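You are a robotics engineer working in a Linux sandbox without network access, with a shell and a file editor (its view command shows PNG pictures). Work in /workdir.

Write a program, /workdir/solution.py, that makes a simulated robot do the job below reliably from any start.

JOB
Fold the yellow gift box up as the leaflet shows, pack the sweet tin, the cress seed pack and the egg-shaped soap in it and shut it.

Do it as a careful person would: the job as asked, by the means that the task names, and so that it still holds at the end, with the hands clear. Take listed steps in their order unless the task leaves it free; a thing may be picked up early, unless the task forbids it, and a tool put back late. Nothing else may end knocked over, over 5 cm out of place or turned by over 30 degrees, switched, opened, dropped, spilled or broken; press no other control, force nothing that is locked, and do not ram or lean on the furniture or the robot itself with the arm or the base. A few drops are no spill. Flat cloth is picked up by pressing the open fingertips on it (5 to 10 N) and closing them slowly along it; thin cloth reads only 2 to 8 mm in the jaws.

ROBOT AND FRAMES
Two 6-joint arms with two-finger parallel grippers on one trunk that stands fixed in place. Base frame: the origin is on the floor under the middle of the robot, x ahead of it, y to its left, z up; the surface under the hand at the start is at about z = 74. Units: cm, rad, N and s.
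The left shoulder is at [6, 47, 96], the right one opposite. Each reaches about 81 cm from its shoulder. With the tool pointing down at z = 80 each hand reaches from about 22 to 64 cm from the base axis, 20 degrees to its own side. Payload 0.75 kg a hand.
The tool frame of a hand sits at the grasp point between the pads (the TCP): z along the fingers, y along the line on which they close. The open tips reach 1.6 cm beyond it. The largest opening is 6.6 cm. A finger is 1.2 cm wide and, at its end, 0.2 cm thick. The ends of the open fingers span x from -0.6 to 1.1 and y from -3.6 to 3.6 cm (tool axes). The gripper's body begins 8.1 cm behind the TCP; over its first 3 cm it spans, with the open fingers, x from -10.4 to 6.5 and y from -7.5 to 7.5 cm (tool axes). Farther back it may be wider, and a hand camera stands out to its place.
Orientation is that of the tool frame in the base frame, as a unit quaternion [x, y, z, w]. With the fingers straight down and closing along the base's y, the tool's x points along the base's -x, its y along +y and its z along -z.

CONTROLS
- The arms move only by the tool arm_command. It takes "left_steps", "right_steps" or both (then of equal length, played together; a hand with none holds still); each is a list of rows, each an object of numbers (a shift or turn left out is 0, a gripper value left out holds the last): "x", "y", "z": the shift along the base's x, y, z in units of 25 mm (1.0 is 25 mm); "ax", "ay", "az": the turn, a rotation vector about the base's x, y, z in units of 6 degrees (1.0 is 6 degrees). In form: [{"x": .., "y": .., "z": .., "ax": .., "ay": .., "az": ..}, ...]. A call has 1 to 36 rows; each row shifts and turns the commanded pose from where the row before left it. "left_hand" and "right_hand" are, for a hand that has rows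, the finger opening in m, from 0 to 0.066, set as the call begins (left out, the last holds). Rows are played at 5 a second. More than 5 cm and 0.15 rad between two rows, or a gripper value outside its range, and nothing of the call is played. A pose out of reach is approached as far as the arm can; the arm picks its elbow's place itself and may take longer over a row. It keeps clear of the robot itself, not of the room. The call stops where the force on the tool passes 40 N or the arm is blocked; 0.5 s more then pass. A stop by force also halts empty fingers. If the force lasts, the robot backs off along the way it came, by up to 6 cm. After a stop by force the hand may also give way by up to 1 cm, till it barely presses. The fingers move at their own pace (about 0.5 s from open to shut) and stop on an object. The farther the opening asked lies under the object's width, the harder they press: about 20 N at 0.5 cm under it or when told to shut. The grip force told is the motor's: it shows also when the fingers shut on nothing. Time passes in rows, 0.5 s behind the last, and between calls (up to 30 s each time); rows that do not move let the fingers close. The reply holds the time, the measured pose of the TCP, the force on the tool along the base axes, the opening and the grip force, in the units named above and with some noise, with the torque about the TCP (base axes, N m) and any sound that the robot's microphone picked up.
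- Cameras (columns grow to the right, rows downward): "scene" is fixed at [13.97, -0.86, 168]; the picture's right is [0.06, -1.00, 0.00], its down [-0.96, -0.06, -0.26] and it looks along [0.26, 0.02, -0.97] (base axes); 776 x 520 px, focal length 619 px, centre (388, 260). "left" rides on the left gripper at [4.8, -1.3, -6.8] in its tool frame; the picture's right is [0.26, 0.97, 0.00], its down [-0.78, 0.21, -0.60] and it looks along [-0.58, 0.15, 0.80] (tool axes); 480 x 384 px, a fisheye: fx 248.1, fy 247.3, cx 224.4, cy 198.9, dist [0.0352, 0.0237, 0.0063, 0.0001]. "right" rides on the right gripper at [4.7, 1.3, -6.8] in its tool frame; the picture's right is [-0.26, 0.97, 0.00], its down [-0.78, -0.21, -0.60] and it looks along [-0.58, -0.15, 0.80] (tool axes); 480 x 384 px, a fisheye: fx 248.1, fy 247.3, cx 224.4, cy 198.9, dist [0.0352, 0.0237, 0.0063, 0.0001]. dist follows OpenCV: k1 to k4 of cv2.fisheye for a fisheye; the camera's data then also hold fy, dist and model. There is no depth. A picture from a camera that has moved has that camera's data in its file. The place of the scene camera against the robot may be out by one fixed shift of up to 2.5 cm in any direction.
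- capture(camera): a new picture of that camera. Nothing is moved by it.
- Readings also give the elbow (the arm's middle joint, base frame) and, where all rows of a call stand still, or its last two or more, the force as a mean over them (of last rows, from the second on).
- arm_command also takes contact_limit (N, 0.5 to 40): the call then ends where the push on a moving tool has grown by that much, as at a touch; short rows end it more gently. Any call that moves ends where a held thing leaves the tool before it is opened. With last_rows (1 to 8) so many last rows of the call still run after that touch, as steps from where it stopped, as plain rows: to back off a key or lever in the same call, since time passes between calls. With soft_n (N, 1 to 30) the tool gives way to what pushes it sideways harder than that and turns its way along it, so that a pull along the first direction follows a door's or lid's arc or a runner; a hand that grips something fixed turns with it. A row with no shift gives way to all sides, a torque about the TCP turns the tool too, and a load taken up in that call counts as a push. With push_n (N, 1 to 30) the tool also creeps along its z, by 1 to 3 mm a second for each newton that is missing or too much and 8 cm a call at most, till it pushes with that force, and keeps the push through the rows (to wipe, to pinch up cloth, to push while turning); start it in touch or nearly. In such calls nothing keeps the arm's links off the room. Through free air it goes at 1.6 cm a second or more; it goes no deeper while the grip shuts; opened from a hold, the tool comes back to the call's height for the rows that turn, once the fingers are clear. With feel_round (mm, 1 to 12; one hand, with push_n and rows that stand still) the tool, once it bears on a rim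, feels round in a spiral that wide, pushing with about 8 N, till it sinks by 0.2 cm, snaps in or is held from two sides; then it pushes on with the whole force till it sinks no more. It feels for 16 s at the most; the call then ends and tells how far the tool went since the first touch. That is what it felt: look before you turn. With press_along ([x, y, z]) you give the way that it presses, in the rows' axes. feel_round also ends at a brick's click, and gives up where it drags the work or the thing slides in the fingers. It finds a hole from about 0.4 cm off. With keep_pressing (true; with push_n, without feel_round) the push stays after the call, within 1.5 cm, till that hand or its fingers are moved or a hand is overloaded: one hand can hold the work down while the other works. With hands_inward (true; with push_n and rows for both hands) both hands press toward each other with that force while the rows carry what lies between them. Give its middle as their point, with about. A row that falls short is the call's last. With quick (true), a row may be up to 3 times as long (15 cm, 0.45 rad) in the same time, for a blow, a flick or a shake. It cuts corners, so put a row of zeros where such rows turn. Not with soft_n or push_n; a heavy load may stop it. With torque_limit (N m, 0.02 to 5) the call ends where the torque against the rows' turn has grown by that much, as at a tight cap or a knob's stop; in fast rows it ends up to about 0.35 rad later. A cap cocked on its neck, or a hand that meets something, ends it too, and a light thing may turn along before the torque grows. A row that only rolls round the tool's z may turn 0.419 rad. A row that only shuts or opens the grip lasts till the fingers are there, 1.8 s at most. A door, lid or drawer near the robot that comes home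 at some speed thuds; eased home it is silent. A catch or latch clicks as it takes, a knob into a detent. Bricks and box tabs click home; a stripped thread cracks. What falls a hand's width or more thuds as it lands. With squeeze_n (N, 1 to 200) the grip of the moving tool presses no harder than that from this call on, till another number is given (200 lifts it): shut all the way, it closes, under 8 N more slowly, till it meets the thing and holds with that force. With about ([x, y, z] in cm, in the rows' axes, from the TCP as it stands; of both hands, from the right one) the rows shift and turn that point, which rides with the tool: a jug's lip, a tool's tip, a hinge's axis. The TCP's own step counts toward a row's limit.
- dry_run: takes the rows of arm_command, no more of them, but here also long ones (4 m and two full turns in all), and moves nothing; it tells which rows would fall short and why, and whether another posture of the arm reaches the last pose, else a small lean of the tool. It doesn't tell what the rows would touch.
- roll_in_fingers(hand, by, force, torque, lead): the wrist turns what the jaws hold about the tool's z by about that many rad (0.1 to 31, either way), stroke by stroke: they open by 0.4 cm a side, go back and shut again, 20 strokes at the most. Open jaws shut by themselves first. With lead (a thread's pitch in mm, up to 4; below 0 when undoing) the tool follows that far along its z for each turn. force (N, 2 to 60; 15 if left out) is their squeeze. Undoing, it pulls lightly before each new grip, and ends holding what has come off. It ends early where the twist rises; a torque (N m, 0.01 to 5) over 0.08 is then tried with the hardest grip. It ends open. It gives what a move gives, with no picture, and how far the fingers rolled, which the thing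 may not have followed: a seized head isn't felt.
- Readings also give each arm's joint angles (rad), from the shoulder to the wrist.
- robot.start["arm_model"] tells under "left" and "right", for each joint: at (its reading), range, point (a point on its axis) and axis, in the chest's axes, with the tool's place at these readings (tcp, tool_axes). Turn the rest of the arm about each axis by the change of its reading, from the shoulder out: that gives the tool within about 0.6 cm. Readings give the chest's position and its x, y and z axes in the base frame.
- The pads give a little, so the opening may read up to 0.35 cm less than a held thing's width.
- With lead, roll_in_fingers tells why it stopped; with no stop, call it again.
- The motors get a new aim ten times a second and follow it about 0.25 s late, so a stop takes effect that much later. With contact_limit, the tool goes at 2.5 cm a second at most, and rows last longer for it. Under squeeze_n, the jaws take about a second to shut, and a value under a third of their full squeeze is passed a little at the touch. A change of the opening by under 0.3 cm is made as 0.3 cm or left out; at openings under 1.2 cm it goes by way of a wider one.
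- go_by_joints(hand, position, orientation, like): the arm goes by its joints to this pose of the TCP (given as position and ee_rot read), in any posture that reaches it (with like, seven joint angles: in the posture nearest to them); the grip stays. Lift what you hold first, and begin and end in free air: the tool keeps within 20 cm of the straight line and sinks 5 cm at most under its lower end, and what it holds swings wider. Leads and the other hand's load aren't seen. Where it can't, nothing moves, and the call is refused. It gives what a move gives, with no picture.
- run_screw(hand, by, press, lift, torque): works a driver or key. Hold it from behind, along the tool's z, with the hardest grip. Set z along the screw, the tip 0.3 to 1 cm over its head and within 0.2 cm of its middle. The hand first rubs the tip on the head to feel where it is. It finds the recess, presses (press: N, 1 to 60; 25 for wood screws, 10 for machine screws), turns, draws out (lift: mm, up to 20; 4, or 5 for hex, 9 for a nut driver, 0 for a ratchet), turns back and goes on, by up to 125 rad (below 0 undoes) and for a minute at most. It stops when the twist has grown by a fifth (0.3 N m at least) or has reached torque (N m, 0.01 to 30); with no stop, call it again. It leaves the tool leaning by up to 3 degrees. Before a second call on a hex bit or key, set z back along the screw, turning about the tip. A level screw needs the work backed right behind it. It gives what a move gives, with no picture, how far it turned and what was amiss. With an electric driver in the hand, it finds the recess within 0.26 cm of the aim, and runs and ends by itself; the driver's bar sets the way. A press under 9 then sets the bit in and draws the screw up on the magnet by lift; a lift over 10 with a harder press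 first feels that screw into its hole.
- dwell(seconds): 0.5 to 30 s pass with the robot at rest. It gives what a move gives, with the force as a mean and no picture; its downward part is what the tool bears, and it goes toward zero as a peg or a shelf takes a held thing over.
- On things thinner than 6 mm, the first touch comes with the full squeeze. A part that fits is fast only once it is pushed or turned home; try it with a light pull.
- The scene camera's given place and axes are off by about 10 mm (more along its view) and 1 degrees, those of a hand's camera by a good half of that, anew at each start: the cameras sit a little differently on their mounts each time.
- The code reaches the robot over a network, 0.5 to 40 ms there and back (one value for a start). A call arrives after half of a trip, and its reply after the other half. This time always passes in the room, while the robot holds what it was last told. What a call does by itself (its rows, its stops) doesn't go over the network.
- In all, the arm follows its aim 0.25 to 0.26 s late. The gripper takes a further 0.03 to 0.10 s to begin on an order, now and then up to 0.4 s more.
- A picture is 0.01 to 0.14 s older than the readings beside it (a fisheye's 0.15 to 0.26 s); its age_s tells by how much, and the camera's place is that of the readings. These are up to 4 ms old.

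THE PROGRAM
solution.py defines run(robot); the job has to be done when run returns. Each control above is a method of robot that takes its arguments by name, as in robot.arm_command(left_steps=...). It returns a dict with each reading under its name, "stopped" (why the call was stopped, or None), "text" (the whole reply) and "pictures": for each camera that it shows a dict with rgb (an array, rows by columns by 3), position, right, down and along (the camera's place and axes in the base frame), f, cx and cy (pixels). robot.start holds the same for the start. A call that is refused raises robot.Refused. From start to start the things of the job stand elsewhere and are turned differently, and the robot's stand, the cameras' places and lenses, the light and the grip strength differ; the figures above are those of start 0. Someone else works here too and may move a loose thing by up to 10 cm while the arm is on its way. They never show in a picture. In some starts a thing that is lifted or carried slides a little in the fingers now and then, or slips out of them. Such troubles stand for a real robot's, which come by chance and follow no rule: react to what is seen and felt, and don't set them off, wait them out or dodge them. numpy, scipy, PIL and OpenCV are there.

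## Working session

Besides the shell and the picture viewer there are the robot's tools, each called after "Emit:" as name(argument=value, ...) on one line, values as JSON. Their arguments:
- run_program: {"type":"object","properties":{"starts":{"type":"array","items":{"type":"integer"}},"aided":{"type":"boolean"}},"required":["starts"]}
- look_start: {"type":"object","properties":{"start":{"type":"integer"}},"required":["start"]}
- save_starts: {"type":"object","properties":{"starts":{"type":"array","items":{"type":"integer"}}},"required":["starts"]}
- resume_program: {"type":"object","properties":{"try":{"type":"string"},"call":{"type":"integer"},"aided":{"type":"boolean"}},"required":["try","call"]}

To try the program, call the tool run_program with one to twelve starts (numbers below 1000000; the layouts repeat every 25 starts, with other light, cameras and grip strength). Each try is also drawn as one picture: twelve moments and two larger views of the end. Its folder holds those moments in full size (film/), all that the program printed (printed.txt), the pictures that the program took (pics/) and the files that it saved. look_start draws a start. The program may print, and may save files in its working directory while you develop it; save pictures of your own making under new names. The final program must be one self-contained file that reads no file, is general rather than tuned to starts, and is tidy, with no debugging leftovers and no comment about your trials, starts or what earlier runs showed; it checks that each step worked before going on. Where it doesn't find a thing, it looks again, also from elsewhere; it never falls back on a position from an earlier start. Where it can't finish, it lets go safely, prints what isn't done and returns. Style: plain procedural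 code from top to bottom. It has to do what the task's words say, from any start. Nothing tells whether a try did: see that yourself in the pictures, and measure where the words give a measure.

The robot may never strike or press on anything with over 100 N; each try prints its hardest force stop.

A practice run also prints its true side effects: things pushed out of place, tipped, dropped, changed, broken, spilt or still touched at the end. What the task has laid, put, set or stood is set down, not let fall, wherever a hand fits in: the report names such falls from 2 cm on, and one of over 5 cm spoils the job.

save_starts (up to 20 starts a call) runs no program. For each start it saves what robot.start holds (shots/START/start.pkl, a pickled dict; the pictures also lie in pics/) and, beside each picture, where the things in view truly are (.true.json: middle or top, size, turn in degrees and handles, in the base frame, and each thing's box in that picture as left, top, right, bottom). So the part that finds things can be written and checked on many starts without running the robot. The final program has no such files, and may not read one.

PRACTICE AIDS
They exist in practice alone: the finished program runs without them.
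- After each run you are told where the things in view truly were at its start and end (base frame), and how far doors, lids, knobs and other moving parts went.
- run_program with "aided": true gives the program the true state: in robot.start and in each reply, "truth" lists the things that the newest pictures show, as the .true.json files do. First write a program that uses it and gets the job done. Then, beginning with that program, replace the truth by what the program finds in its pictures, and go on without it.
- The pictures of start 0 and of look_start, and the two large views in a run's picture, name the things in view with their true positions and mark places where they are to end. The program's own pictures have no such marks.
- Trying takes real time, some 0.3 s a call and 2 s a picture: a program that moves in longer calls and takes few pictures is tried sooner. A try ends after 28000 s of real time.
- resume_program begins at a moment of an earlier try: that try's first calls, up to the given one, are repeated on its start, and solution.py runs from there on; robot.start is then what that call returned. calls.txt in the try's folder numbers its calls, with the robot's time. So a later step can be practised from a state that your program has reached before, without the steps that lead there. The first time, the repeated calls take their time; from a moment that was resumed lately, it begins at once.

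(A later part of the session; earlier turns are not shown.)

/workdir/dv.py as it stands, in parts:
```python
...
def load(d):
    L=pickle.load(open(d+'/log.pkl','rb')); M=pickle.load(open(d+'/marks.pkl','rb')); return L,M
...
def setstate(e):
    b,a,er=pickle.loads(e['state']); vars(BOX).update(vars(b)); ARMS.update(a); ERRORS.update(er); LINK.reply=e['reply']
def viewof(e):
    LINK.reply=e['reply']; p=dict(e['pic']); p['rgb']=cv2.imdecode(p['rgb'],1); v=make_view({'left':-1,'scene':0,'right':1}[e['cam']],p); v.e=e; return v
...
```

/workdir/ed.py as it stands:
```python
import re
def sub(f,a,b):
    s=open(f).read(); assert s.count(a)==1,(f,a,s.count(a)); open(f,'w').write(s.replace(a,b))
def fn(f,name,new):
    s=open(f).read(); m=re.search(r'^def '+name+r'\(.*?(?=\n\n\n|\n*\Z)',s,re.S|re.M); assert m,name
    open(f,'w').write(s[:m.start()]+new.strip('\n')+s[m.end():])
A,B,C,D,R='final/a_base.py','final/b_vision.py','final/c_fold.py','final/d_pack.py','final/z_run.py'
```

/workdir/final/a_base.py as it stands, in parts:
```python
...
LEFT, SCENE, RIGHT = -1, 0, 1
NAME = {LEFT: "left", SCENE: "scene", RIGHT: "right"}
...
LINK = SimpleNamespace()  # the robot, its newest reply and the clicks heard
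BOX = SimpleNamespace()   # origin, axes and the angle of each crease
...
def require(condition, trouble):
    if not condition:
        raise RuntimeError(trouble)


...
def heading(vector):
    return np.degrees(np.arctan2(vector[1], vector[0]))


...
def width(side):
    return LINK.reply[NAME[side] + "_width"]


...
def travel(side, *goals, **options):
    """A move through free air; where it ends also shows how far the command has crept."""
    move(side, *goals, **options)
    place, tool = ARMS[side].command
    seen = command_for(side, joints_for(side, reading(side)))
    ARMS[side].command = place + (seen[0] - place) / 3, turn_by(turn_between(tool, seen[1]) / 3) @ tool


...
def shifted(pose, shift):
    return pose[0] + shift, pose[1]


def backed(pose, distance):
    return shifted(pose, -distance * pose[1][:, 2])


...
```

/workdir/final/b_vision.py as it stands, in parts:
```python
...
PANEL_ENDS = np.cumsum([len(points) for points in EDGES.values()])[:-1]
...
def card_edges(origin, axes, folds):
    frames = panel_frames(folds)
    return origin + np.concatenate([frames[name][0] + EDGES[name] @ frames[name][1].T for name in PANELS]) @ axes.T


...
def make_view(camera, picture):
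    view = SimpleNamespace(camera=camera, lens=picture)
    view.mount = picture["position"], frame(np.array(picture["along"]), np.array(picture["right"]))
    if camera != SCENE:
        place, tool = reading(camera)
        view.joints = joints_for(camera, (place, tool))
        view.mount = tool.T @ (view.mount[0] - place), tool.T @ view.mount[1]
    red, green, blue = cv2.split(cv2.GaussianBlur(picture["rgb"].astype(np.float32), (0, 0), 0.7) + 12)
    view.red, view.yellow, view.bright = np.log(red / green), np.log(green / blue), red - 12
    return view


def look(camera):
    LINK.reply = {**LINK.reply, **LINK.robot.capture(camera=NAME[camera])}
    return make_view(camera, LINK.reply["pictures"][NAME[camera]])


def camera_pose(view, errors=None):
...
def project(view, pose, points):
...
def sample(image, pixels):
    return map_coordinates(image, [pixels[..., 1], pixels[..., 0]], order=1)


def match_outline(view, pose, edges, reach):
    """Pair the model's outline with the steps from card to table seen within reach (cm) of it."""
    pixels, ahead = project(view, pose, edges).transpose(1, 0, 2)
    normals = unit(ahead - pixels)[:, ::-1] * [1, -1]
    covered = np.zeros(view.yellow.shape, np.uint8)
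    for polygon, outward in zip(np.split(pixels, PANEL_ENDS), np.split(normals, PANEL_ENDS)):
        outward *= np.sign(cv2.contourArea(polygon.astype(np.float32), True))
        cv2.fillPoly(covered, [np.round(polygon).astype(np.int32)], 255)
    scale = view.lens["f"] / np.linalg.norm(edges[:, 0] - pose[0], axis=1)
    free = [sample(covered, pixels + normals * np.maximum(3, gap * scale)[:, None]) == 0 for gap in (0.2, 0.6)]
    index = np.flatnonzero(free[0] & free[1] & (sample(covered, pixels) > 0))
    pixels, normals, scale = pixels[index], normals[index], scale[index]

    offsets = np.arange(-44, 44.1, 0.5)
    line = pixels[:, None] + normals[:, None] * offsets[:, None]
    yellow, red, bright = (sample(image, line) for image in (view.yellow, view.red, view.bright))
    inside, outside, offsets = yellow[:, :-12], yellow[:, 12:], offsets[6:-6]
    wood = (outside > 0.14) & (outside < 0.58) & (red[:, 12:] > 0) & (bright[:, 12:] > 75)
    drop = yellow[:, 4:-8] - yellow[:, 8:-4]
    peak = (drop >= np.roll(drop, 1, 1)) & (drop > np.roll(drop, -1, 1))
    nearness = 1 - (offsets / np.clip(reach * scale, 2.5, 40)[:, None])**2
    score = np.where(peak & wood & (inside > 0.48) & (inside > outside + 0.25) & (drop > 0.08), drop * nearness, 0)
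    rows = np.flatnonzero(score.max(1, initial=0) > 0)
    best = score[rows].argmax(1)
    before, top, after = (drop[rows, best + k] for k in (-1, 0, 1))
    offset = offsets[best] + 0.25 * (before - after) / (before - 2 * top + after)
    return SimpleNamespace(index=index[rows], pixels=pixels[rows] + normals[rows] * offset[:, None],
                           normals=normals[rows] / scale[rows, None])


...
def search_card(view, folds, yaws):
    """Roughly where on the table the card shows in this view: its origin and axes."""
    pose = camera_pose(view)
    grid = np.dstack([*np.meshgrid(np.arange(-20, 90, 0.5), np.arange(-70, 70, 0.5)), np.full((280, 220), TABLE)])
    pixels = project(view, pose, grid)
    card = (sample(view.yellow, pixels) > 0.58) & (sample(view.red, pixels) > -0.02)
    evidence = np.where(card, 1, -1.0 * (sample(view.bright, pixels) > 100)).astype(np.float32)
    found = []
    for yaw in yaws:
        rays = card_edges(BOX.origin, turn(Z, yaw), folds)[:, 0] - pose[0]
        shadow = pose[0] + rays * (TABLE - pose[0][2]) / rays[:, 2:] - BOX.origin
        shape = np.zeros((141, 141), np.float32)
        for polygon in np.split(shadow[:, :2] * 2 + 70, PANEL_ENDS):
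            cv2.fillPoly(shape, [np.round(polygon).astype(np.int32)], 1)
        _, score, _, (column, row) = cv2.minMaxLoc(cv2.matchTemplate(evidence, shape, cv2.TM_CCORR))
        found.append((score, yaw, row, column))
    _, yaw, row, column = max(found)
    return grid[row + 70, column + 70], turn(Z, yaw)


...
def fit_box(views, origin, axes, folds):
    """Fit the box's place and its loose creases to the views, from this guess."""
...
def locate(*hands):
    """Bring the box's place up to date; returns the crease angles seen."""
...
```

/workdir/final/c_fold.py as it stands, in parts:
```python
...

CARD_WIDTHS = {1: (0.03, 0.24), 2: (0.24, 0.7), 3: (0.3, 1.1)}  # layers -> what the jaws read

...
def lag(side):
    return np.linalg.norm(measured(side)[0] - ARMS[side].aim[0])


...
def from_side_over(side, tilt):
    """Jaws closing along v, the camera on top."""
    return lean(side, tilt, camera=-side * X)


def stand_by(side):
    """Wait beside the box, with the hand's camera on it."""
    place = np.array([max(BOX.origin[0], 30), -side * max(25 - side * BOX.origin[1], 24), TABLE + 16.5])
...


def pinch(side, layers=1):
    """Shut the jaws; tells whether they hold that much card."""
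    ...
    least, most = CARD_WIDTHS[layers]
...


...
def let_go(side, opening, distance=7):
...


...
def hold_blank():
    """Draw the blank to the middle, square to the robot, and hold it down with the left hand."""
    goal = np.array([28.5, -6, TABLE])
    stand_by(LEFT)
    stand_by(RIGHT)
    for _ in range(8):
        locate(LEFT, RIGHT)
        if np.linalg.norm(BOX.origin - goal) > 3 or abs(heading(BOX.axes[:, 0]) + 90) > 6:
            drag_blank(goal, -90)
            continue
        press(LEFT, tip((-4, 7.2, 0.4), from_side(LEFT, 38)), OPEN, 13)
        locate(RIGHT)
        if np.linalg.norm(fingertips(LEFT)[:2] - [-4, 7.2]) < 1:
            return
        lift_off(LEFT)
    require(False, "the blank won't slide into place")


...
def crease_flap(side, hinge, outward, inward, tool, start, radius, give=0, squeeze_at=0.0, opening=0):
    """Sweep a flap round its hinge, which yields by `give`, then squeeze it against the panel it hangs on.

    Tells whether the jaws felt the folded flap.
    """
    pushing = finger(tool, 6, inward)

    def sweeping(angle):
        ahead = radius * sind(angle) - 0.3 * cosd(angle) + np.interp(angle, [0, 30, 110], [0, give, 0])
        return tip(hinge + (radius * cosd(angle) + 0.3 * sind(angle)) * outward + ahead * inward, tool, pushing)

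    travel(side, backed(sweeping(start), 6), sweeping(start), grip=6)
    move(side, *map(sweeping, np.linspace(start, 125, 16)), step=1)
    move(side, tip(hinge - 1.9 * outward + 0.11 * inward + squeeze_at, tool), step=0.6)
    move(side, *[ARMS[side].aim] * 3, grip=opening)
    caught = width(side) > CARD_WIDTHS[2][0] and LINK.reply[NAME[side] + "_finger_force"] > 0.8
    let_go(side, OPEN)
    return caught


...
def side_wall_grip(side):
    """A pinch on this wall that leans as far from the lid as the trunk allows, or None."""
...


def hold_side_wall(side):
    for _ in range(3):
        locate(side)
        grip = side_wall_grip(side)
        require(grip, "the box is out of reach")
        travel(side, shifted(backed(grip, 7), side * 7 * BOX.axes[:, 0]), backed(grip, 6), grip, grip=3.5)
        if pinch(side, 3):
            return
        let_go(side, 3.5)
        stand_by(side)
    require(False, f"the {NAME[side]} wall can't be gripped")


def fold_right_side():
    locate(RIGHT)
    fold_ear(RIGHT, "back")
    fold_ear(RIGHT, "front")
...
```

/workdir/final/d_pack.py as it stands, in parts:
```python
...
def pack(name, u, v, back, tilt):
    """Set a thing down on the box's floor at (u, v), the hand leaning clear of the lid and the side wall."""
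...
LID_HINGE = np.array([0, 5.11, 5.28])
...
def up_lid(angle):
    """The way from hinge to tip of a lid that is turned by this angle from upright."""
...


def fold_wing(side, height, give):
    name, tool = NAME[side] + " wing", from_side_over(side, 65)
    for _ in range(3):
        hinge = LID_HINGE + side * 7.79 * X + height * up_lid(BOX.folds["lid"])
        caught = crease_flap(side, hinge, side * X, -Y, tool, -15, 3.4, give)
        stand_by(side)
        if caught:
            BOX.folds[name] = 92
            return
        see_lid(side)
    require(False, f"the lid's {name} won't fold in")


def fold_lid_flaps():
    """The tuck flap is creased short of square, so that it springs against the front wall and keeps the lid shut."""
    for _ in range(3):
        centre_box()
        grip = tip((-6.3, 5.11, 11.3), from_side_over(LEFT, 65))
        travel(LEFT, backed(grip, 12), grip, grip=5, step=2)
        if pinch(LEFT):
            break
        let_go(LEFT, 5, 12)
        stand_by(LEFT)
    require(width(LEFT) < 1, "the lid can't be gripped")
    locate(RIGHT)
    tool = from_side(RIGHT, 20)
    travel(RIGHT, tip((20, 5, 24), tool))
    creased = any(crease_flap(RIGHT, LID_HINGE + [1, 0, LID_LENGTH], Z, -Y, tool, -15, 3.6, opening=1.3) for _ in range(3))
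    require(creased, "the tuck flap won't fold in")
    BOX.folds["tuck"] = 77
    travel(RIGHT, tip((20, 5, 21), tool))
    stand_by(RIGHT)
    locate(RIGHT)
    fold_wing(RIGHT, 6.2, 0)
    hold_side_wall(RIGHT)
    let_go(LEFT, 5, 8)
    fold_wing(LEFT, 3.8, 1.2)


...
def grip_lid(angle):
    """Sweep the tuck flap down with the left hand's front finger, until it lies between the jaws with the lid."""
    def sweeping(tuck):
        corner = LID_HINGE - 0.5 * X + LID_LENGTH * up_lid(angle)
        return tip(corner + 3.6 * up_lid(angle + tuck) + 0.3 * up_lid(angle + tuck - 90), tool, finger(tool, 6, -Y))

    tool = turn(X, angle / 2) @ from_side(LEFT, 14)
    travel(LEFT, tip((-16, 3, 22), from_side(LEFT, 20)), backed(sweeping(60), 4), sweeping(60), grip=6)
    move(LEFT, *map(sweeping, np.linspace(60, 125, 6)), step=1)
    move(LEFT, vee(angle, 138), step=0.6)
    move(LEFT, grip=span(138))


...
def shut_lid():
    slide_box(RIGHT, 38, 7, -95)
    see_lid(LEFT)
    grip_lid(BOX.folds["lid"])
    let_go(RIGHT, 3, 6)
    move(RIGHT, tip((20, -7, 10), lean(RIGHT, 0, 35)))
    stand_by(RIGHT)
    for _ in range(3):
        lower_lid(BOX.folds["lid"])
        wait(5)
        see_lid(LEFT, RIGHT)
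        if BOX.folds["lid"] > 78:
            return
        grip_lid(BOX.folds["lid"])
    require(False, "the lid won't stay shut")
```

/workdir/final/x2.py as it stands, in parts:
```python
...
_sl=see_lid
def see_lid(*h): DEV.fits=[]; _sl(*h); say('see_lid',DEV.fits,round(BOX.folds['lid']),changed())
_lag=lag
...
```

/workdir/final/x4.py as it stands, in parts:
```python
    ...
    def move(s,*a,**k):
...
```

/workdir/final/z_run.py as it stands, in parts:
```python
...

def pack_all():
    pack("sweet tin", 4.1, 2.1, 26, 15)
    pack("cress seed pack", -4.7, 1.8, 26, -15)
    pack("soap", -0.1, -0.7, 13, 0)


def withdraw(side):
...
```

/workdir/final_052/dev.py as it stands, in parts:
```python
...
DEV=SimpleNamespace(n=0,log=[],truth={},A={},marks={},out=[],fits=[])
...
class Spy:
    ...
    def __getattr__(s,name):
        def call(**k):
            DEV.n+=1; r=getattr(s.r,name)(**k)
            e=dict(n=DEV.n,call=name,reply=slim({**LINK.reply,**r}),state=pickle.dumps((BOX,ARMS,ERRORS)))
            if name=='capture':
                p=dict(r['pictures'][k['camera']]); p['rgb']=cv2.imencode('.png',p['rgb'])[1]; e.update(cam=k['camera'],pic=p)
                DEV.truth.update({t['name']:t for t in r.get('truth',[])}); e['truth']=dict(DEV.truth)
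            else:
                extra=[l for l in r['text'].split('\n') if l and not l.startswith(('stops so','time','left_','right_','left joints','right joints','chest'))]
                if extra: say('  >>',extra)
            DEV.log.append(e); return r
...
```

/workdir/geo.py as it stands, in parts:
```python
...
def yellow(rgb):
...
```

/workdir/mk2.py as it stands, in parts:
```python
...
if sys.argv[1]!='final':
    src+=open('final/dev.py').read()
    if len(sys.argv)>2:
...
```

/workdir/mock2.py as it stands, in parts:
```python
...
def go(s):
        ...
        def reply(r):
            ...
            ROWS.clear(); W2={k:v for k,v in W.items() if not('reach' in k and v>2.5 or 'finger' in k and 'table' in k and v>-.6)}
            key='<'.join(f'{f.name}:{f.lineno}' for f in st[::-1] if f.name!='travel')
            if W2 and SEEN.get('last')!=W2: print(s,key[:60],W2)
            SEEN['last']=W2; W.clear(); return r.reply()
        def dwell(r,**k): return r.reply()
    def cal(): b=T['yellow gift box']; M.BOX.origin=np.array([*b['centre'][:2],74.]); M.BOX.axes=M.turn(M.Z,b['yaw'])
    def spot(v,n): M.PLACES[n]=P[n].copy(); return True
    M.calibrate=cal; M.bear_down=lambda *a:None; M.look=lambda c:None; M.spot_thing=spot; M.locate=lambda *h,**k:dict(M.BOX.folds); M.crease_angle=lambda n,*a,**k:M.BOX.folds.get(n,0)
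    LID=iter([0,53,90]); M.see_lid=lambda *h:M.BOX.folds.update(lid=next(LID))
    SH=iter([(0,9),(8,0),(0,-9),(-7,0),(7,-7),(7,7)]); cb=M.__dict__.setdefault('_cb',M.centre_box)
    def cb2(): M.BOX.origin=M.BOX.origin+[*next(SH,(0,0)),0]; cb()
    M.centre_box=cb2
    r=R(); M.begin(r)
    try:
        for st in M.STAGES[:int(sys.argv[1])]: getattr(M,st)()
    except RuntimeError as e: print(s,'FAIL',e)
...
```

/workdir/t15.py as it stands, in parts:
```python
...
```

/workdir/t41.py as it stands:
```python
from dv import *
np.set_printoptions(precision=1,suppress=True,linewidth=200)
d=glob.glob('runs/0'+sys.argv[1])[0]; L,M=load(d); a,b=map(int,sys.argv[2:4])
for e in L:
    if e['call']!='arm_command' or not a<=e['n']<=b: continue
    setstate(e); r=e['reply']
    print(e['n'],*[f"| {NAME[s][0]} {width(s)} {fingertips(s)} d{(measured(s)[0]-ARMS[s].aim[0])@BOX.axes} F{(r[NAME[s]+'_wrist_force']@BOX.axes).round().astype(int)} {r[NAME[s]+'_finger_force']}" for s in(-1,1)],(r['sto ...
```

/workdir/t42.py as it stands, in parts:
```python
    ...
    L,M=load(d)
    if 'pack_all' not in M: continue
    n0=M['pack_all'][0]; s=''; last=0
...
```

```bash
cd /workdir && python t41.py 57_start49 451 457 | cut -c1-170; python t41.py 57_start38 229 234 | cut -c1-170; python - <<'E'
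from ed import *
fn(C,'hold_side_wall','''
def hold_side_wall(side):
    for _ in range(3):
        locate(side)
        grip = side_wall_grip(side)
        require(grip, "the box is out of reach")
        above = shifted(backed(grip, 1.5), 3 * Z)
        travel(side, shifted(backed(above, 3), side * 9 * BOX.axes[:, 0]), grip=3.5)
        travel(side, above, step=2)
        move(side, grip, step=1)
        if lag(side) < 0.9 and pinch(side, 3):
            return
        let_go(side, 3.5)
        stand_by(side)
    require(False, f"the {NAME[side]} wall can't be gripped")
''')
sub(C,'{1: (0.03, 0.24), 2: (0.24, 0.7), 3: (0.3, 1.1)}','{1: (0.03, 0.24), 2: (0.17, 0.7), 3: (0.3, 1.1)}')
sub(C,'''    caught = width(side) > CARD_WIDTHS[2][0] and LINK.reply[NAME[side] + "_finger_force"] > 0.8
''','''    least, most = CARD_WIDTHS[2]
    caught = least < width(side) < most + opening and LINK.reply[NAME[side] + "_finger_force"] > 0.3
''')
fn(D,'fold_wing','''
def fold_wing(side, height, give):
    name, tool = NAME[side] + " wing", from_side_over(side, 65)
    for _ in range(3):
        lid = locate(side)["lid"]
        caught = crease_flap(side, LID_HINGE + side * 7.79 * X + height * up_lid(lid), side * X, -Y, tool, -15, 3.4, give)
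        stand_by(side)
        if caught:
            BOX.folds[name] = 92
            return
    require(False, f"the lid's {name} won't fold in")
''')
sub(D,'''    stand_by(RIGHT)
    locate(RIGHT)
    fold_wing(RIGHT, 6.2, 0)
    hold_side_wall(RIGHT)
    let_go(LEFT, 5, 8)
''','''    stand_by(RIGHT)
    fold_wing(RIGHT, 6.2, 0)
    hold_side_wall(RIGHT)
    let_go(LEFT, 5, 10)
    stand_by(LEFT)
''')
sub(D,"travel(LEFT, backed(grip, 12), grip, grip=5, step=2)","travel(LEFT, backed(grip, 11), grip=5)\n        move(LEFT, grip, step=2)")
sub(D,"opening=1.3)","opening=1.5)")
sub(D,'''backed(sweeping(60), 4), sweeping(60), grip=6)
    move(LEFT, *map(sweeping, np.linspace(60, 125, 6)), step=1)''','''backed(sweeping(50), 4), sweeping(50), grip=6)
    move(LEFT, *map(sweeping, np.linspace(50, 125, 7)), step=1)''')
fn(R,'pack_all','''
def pack_all():
    pack("sweet tin", 0.2, 2.2, 26, 0)
    pack("cress seed pack", -4.4, -1, 13, -15)
    pack("soap", 4.3, -1, 13, 15)
''')
sub('final/dev.py',"e=dict(n=DEV.n,","e=dict(n=DEV.n,who=next((f'{f.name}' for f in traceback.extract_stack()[-2::-1] if f.name not in('send','move','travel','carry','unload','let_go','pinch','<genexpr>')),''),")
E
cat > t44.py <<'E'
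from dv import *
for d in sorted(sum((glob.glob('runs/0'+a) for a in sys.argv[1:]),[])):
    L,M=load(d)
    if 'pack_all' not in M: continue
    s=''
    for a,b in zip(L,L[1:]):
        if a['n']>M['pack_all'][0] and a.get('cam')=='scene' and b.get('cam') in('left','right'):
            setstate(a)
            if BOX.folds['lid']>5 or b['truth']['yellow gift box lid']['now']>30: continue
            f=fit_box([viewof(a),viewof(b)],BOX.origin,BOX.axes,BOX.folds); s+=f" {b['cam'][0]}{f[3]['lid']:.0f}/{b['truth']['yellow gift box lid']['now']:.0f}"
    print(d[6:],s)
E
python mk2.py x2; python t44.py 54_* 57_*
```

```text
451 | l 0.1 [-6.   5.1 11.4] d[ 0.5 -0.2  0.1] F[-2 -5  2] 27.8 | r 5.98 [ 1.   5.2 14. ] d[0.  0.2 0.6] F[ 2 -1  5] 0.1 
452 | l 0.1 [-6.3  5.5 11.4] d[0.2 0.1 0.1] F[ 0 -3  0] 27.6 | r 1.22 [ 0.9  5.1 13.8] d[-0.   0.   0.4] F[1 0 0] 2.8 stopped in row 1 (right hand):
453 | l 0.1 [-6.4  5.4 11.4] d[0.1 0.  0.1] F[ 7 11 -4] 28.0 | r 1.22 [ 0.9  5.  13.8] d[-0. -0.  0.] F[ 0 -1  0] 2.6 
454 | l 0.1 [-6.4  5.4 11.4] d[0.1 0.  0.1] F[ 5  9 -4] 28.5 | r 1.22 [ 0.9  5.  13.8] d[-0.1 -0.   0.4] F[ 7 -5  4] 2.4 
455 | l 0.1 [-6.4  5.4 11.4] d[0.1 0.  0.1] F[ 5  9 -4] 27.8 | r 6.6 [ 3.5  4.8 19.6] d[ 0.1 -0.2 -0.3] F[ 0  0 -6] 0.1 
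456 | l 0.1 [-6.4  5.4 11.4] d[0.1 0.  0.1] F[ 5  9 -3] 27.9 | r 6.6 [19.8  4.9 20.7] d[-0.2 -0.1 -0.3] F[-6  9  0] 0.1 
457 | l 0.1 [-6.4  5.4 11.4] d[0.1 0.  0.1] F[ 5  8 -4] 28.2 | r 6.6 [24.9  2.1 14.7] d[-0.1  0.  -0.2] F[-3  6  0] 0.1 
229 | l 0.09 [-6.6  5.3  3.1] d[-0.1  0.4 -0. ] F[-3  0  9] 33.2 | r 2.58 [ 7.2 -0.2  2.4] d[-0.2  0.1  0.1] F[ 8 -5  3] 0.4 
230 | l 0.09 [-6.7  5.4  3.1] d[-0.1  0.4 -0. ] F[0 1 2] 33.2 | r 1.48 [ 7.5 -0.2  2.3] d[-0.2  0.1  0.4] F[ 4 -3  1] 25.3 stopped in row 1 (right hand):
231 | l 0.08 [-6.6  5.4  3. ] d[-0.1  0.4 -0.1] F[ 0  3 15] 32.9 | r 1.74 [ 7.5 -0.1  2.3] d[0.  0.1 0. ] F[ 2 -1  0] 0.1 
232 | l 0.08 [-6.6  5.4  3. ] d[-0.1  0.4 -0.1] F[ 1  2 15] 32.9 | r 1.75 [ 7.5 -0.2  2. ] d[-0.2  0.1  0.2] F[-3  2  3] 0.8 
233 | l 0.08 [-6.6  5.4  3. ] d[-0.1  0.4 -0.1] F[ 2  2 14] 32.8 | r 0.53 [ 8.  -0.2  2. ] d[-0.2  0.1  0.3] F[-6  3  1] 32.8 
234 | l 0.08 [-6.6  5.4  3. ] d[-0.1  0.4 -0.1] F[ 1  3 15] 33.3 | r 0.62 [ 8.  -0.1  2. ] d[-0.2  0.1  0.3] F[-9  5  0] 32.9 
54_start2  l0/-1 r-0/0 r-1/0 r-1/-0 l1/-0 l1/-0
54_start25  l-1/-0 r-0/0 r1/-0 r0/-0 l-0/-0 l-0/-0
54_start28  l-2/-1 r1/1 r1/0 r1/0 l-1/-1 l-1/-1
54_start31  l-1/-0 r0/0 r-0/-0 r-0/-0 l-0/-0 l0/-0
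54_start32  l-1/0 r0/0 r-0/-0 r-1/-0 l1/-1 l1/-1
54_start33  l-1/-0 r-0/0 r0/-0 r-0/-0 l-0/-0 l-0/-0
54_start34  l-2/-1 r-1/-0 r1/-0 r-1/-0 l-1/0 l-1/0
54_start36  l-1/-1 r0/0 r1/0 r1/0 l0/-0 l1/-0
57_start1  l-1/0 r-0/0 r0/-0 r0/-0 l-1/-0 l-0/-0
57_start29  l-1/-0 r-0/1 r-0/-0 r-0/-0 l-1/-0 l-0/-0
57_start32  l-1/0 r-0/0 r-0/-0 r-0/-0 l1/-1 l1/-1
57_start43  l-1/-0 r1/1 r1/0 r1/0 l0/-1 l0/-1
57_start45  l-1/0 r0/1 r-0/0 r-0/0 l-1/-0 l-0/-0
57_start48  l-1/-0 r0/1 r1/1 r1/0 l-0/-0 l-0/-0 l-0/9
57_start49  l2/-0 r0/0 r1/-0 r1/-0 l1/-0 l1/-0
```

```bash
cd /workdir && python - <<'E'
from ed import *
sub(B,'''    view.red, view.yellow, view.bright = np.log(red / green), np.log(green / blue), red - 12
''','''    view.red, view.yellow, view.bright = np.log(red / green), np.log(green / blue), red - 12
    view.card = np.where((view.yellow > 0.58) & (view.red > -0.02), 1, -1.0 * (view.bright > 100))  # 0: an arm may hide it
''')
sub(B,'''    pixels = project(view, pose, grid)
    card = (sample(view.yellow, pixels) > 0.58) & (sample(view.red, pixels) > -0.02)
    evidence = np.where(card, 1, -1.0 * (sample(view.bright, pixels) > 100)).astype(np.float32)
''','''    evidence = sample(view.card, project(view, pose, grid)).astype(np.float32)
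''')
sub(B,'''def match_outline(''','''def silhouette(view, pixels):
    covered = np.zeros(view.yellow.shape, np.uint8)
    for polygon in np.split(pixels, PANEL_ENDS):
        cv2.fillPoly(covered, [np.round(polygon).astype(np.int32)], 255)
    return covered


def match_outline(''')
sub(B,'''    covered = np.zeros(view.yellow.shape, np.uint8)
    for polygon, outward in zip(np.split(pixels, PANEL_ENDS), np.split(normals, PANEL_ENDS)):
        outward *= np.sign(cv2.contourArea(polygon.astype(np.float32), True))
        cv2.fillPoly(covered, [np.round(polygon).astype(np.int32)], 255)
''','''    for polygon, outward in zip(np.split(pixels, PANEL_ENDS), np.split(normals, PANEL_ENDS)):
        outward *= np.sign(cv2.contourArea(polygon.astype(np.float32), True))
    covered = silhouette(view, pixels)
''')
fn(B,'locate','''
def find_box(views, folds):
    """Fit the box where it was, unless it clearly fits better somewhere else."""
    found = search_card(views[0], folds, heading(BOX.axes[:, 0]) + np.arange(-45, 46, 5))
    near, afar = (fit_box(views, *guess, folds) for guess in ((BOX.origin, BOX.axes), found))
    return afar if afar[0] > 1.15 * near[0] else near


def locate(*hands):
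    """Bring the box's place up to date; returns the crease angles seen."""
    for cameras in ((SCENE, *hands), (SCENE, LEFT, RIGHT)):
        agreeing, origin, axes, folds = find_box([look(camera) for camera in cameras], BOX.folds)
        if agreeing > 120:
            BOX.origin, BOX.axes = origin, axes
            return folds
    require(False, "the box can't be made out")
''')
fn(B,'see_lid','''
def see_lid():
    """Bring the box's place and the lid's angle up to date, wherever the lid may stand."""
    def card_covered(fit):
        edges = card_edges(*fit[1:])[:, 0]
        return sum(view.card[silhouette(view, project(view, camera_pose(view), edges)) > 0].sum() for view in views)

    views = [look(camera) for camera in (SCENE, LEFT, RIGHT)]
    fits = [find_box(views, {**BOX.folds, "lid": guess}) for guess in range(0, 91, 15)]
    agreeing, BOX.origin, BOX.axes, folds = max(fits, key=card_covered)
    require(agreeing > 120, "the lid can't be made out")
    BOX.folds["lid"] = folds["lid"]
''')
sub(D,'''    see_lid(LEFT)
    grip_lid(BOX.folds["lid"])
    let_go''','''    BOX.folds["lid"] = locate(LEFT)["lid"]
    grip_lid(BOX.folds["lid"])
    let_go''')
sub(D,"see_lid(LEFT, RIGHT)","see_lid()")
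E
python mk2.py x2; cat > t45.py <<'E'
from dv import *
for d in sorted(sum((glob.glob('runs/0'+a) for a in sys.argv[1:]),[])):
    L,M=load(d)
    if 'fold_lid_flaps' not in M: continue
    for i,e in enumerate(L):
        if e['call']=='dwell' and e['n']>M['fold_lid_flaps'][0]:
            setstate(e); V=[viewof(x) for x in L[i+1:i+4]]
            F=[find_box(V,{**BOX.folds,'lid':g}) for g in range(0,91,15)]
            S=[sum(v.card[silhouette(v,project(v,camera_pose(v),card_edges(*f[1:])[:,0]))>0].sum() for v in V) for f in F]
            print(d[6:],'true',L[i+3]['truth']['yellow gift box lid']['now'],' '.join(f"{f[3]['lid']:.0f}:{100*s/max(S):.0f}" for f,s in zip(F,S)),F[np.argmax(S)][0])
E
python t45.py 52_* 54_* 57_*
```

```text
52_start1 true 90.6 11:59 26:78 31:79 49:86 66:92 86:100 88:100 901
52_start14 true 90.9 6:39 29:62 29:63 43:72 61:85 87:100 87:100 620
52_start19 true 90.5 7:57 19:74 30:77 44:82 63:91 78:97 89:100 778
52_start5 true 90.6 6:58 18:71 27:77 42:81 66:91 87:100 88:100 801
54_start2 true 90.7 12:70 27:78 34:78 45:80 70:95 88:100 88:100 978
54_start25 true 90.5 14:70 25:80 28:80 38:80 82:100 86:100 86:100 905
54_start28 true 90.9 12:67 30:77 34:76 47:79 67:91 89:100 90:100 824
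54_start31 true 91.0 15:70 15:70 33:76 45:78 82:98 88:100 88:100 958
54_start32 true 90.9 13:71 26:78 33:77 49:81 70:93 86:100 87:100 879
54_start33 true 91.0 15:72 15:72 33:79 47:81 84:99 87:100 87:100 1031
54_start34 true 90.6 12:66 12:66 32:75 49:78 78:96 87:100 88:100 949
54_start36 true 90.9 18:71 18:71 35:75 44:77 87:100 89:100 89:100 962
57_start1 true 91.0 11:57 26:77 31:77 50:81 70:94 87:100 88:100 923
57_start29 true 90.6 12:71 25:78 31:77 48:79 84:99 87:100 87:100 1012
57_start32 true 90.6 13:70 28:78 32:77 49:81 69:92 86:100 87:100 869
57_start43 true 90.6 5:50 26:75 29:77 35:77 88:100 88:100 88:100 1089
57_start45 true 90.5 13:64 13:64 36:73 49:77 79:97 86:100 87:100 783
57_start48 true 8.6 7:100 7:100 34:56 46:54 60:56 89:61 90:61 671
57_start49 true 45.9 11:63 26:85 36:93 46:100 51:99 76:91 89:89 698
57_start49 true 52.0 9:47 31:74 50:97 53:100 53:100 76:89 87:85 540
```

```bash
cd /workdir && sed -i 's/iter(\[0,53,90\])/iter([53,90])/; s/SH=iter(\[(0,9).*\]);/SH=iter([(0,9),(8,0),(0,-9),(-7,0),(7,-7),(7,7)]*("MOVE" in __import__("os").environ));/' mock2.py && sed -i "s/say('see_lid',DEV.fits,/say('see_lid',max(DEV.fits),/" final/x2.py && python mk2.py x2 && python mock2.py 10 17 | grep -v "roll_side\|lock_side.*hands" | cut -c1-170 | tail -22
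```

```text
17 grip_back_ear:848<raise_back_wall:864 {'r rail-table': 1.29}
17 grip_back_ear:851<raise_back_wall:864 {'r rail-table': 1.17}
17 crease_front_wall:911 {'r rail-trunk': 1.87}
17 crease_flap:938<fold_ear:952<fold_right_side:1054 {'r cube-table': 1.22}
17 crease_flap:938<fold_ear:952<fold_left_side:1068 {'l cube-table': 1.22}
17 lower_lid:1306<shut_lid:1320 {'rail-card': 0.1}
17 lower_lid:1307<shut_lid:1320 {'rail-card': -1.2}
17 lower_lid:1308<shut_lid:1320 {'rail-card': -0.9}
17 lift_off:765<lower_lid:1309<shut_lid:1320 {'rail-card': -1.0}
17 stand_by:693<lift_off:766<lower_lid:1309<shut_lid:1320 {'finger1-card': -1.4}
```

```bash
cd /workdir && wc -l final/*.py solution.py
```

```text
   279 final/a_base.py
   371 final/b_vision.py
   430 final/c_fold.py
   248 final/d_pack.py
    33 final/dev.py
     7 final/x1.py
    41 final/x2.py
    26 final/x3.py
    11 final/x4.py
    60 final/z_run.py
  1462 solution.py
  2968 total
```

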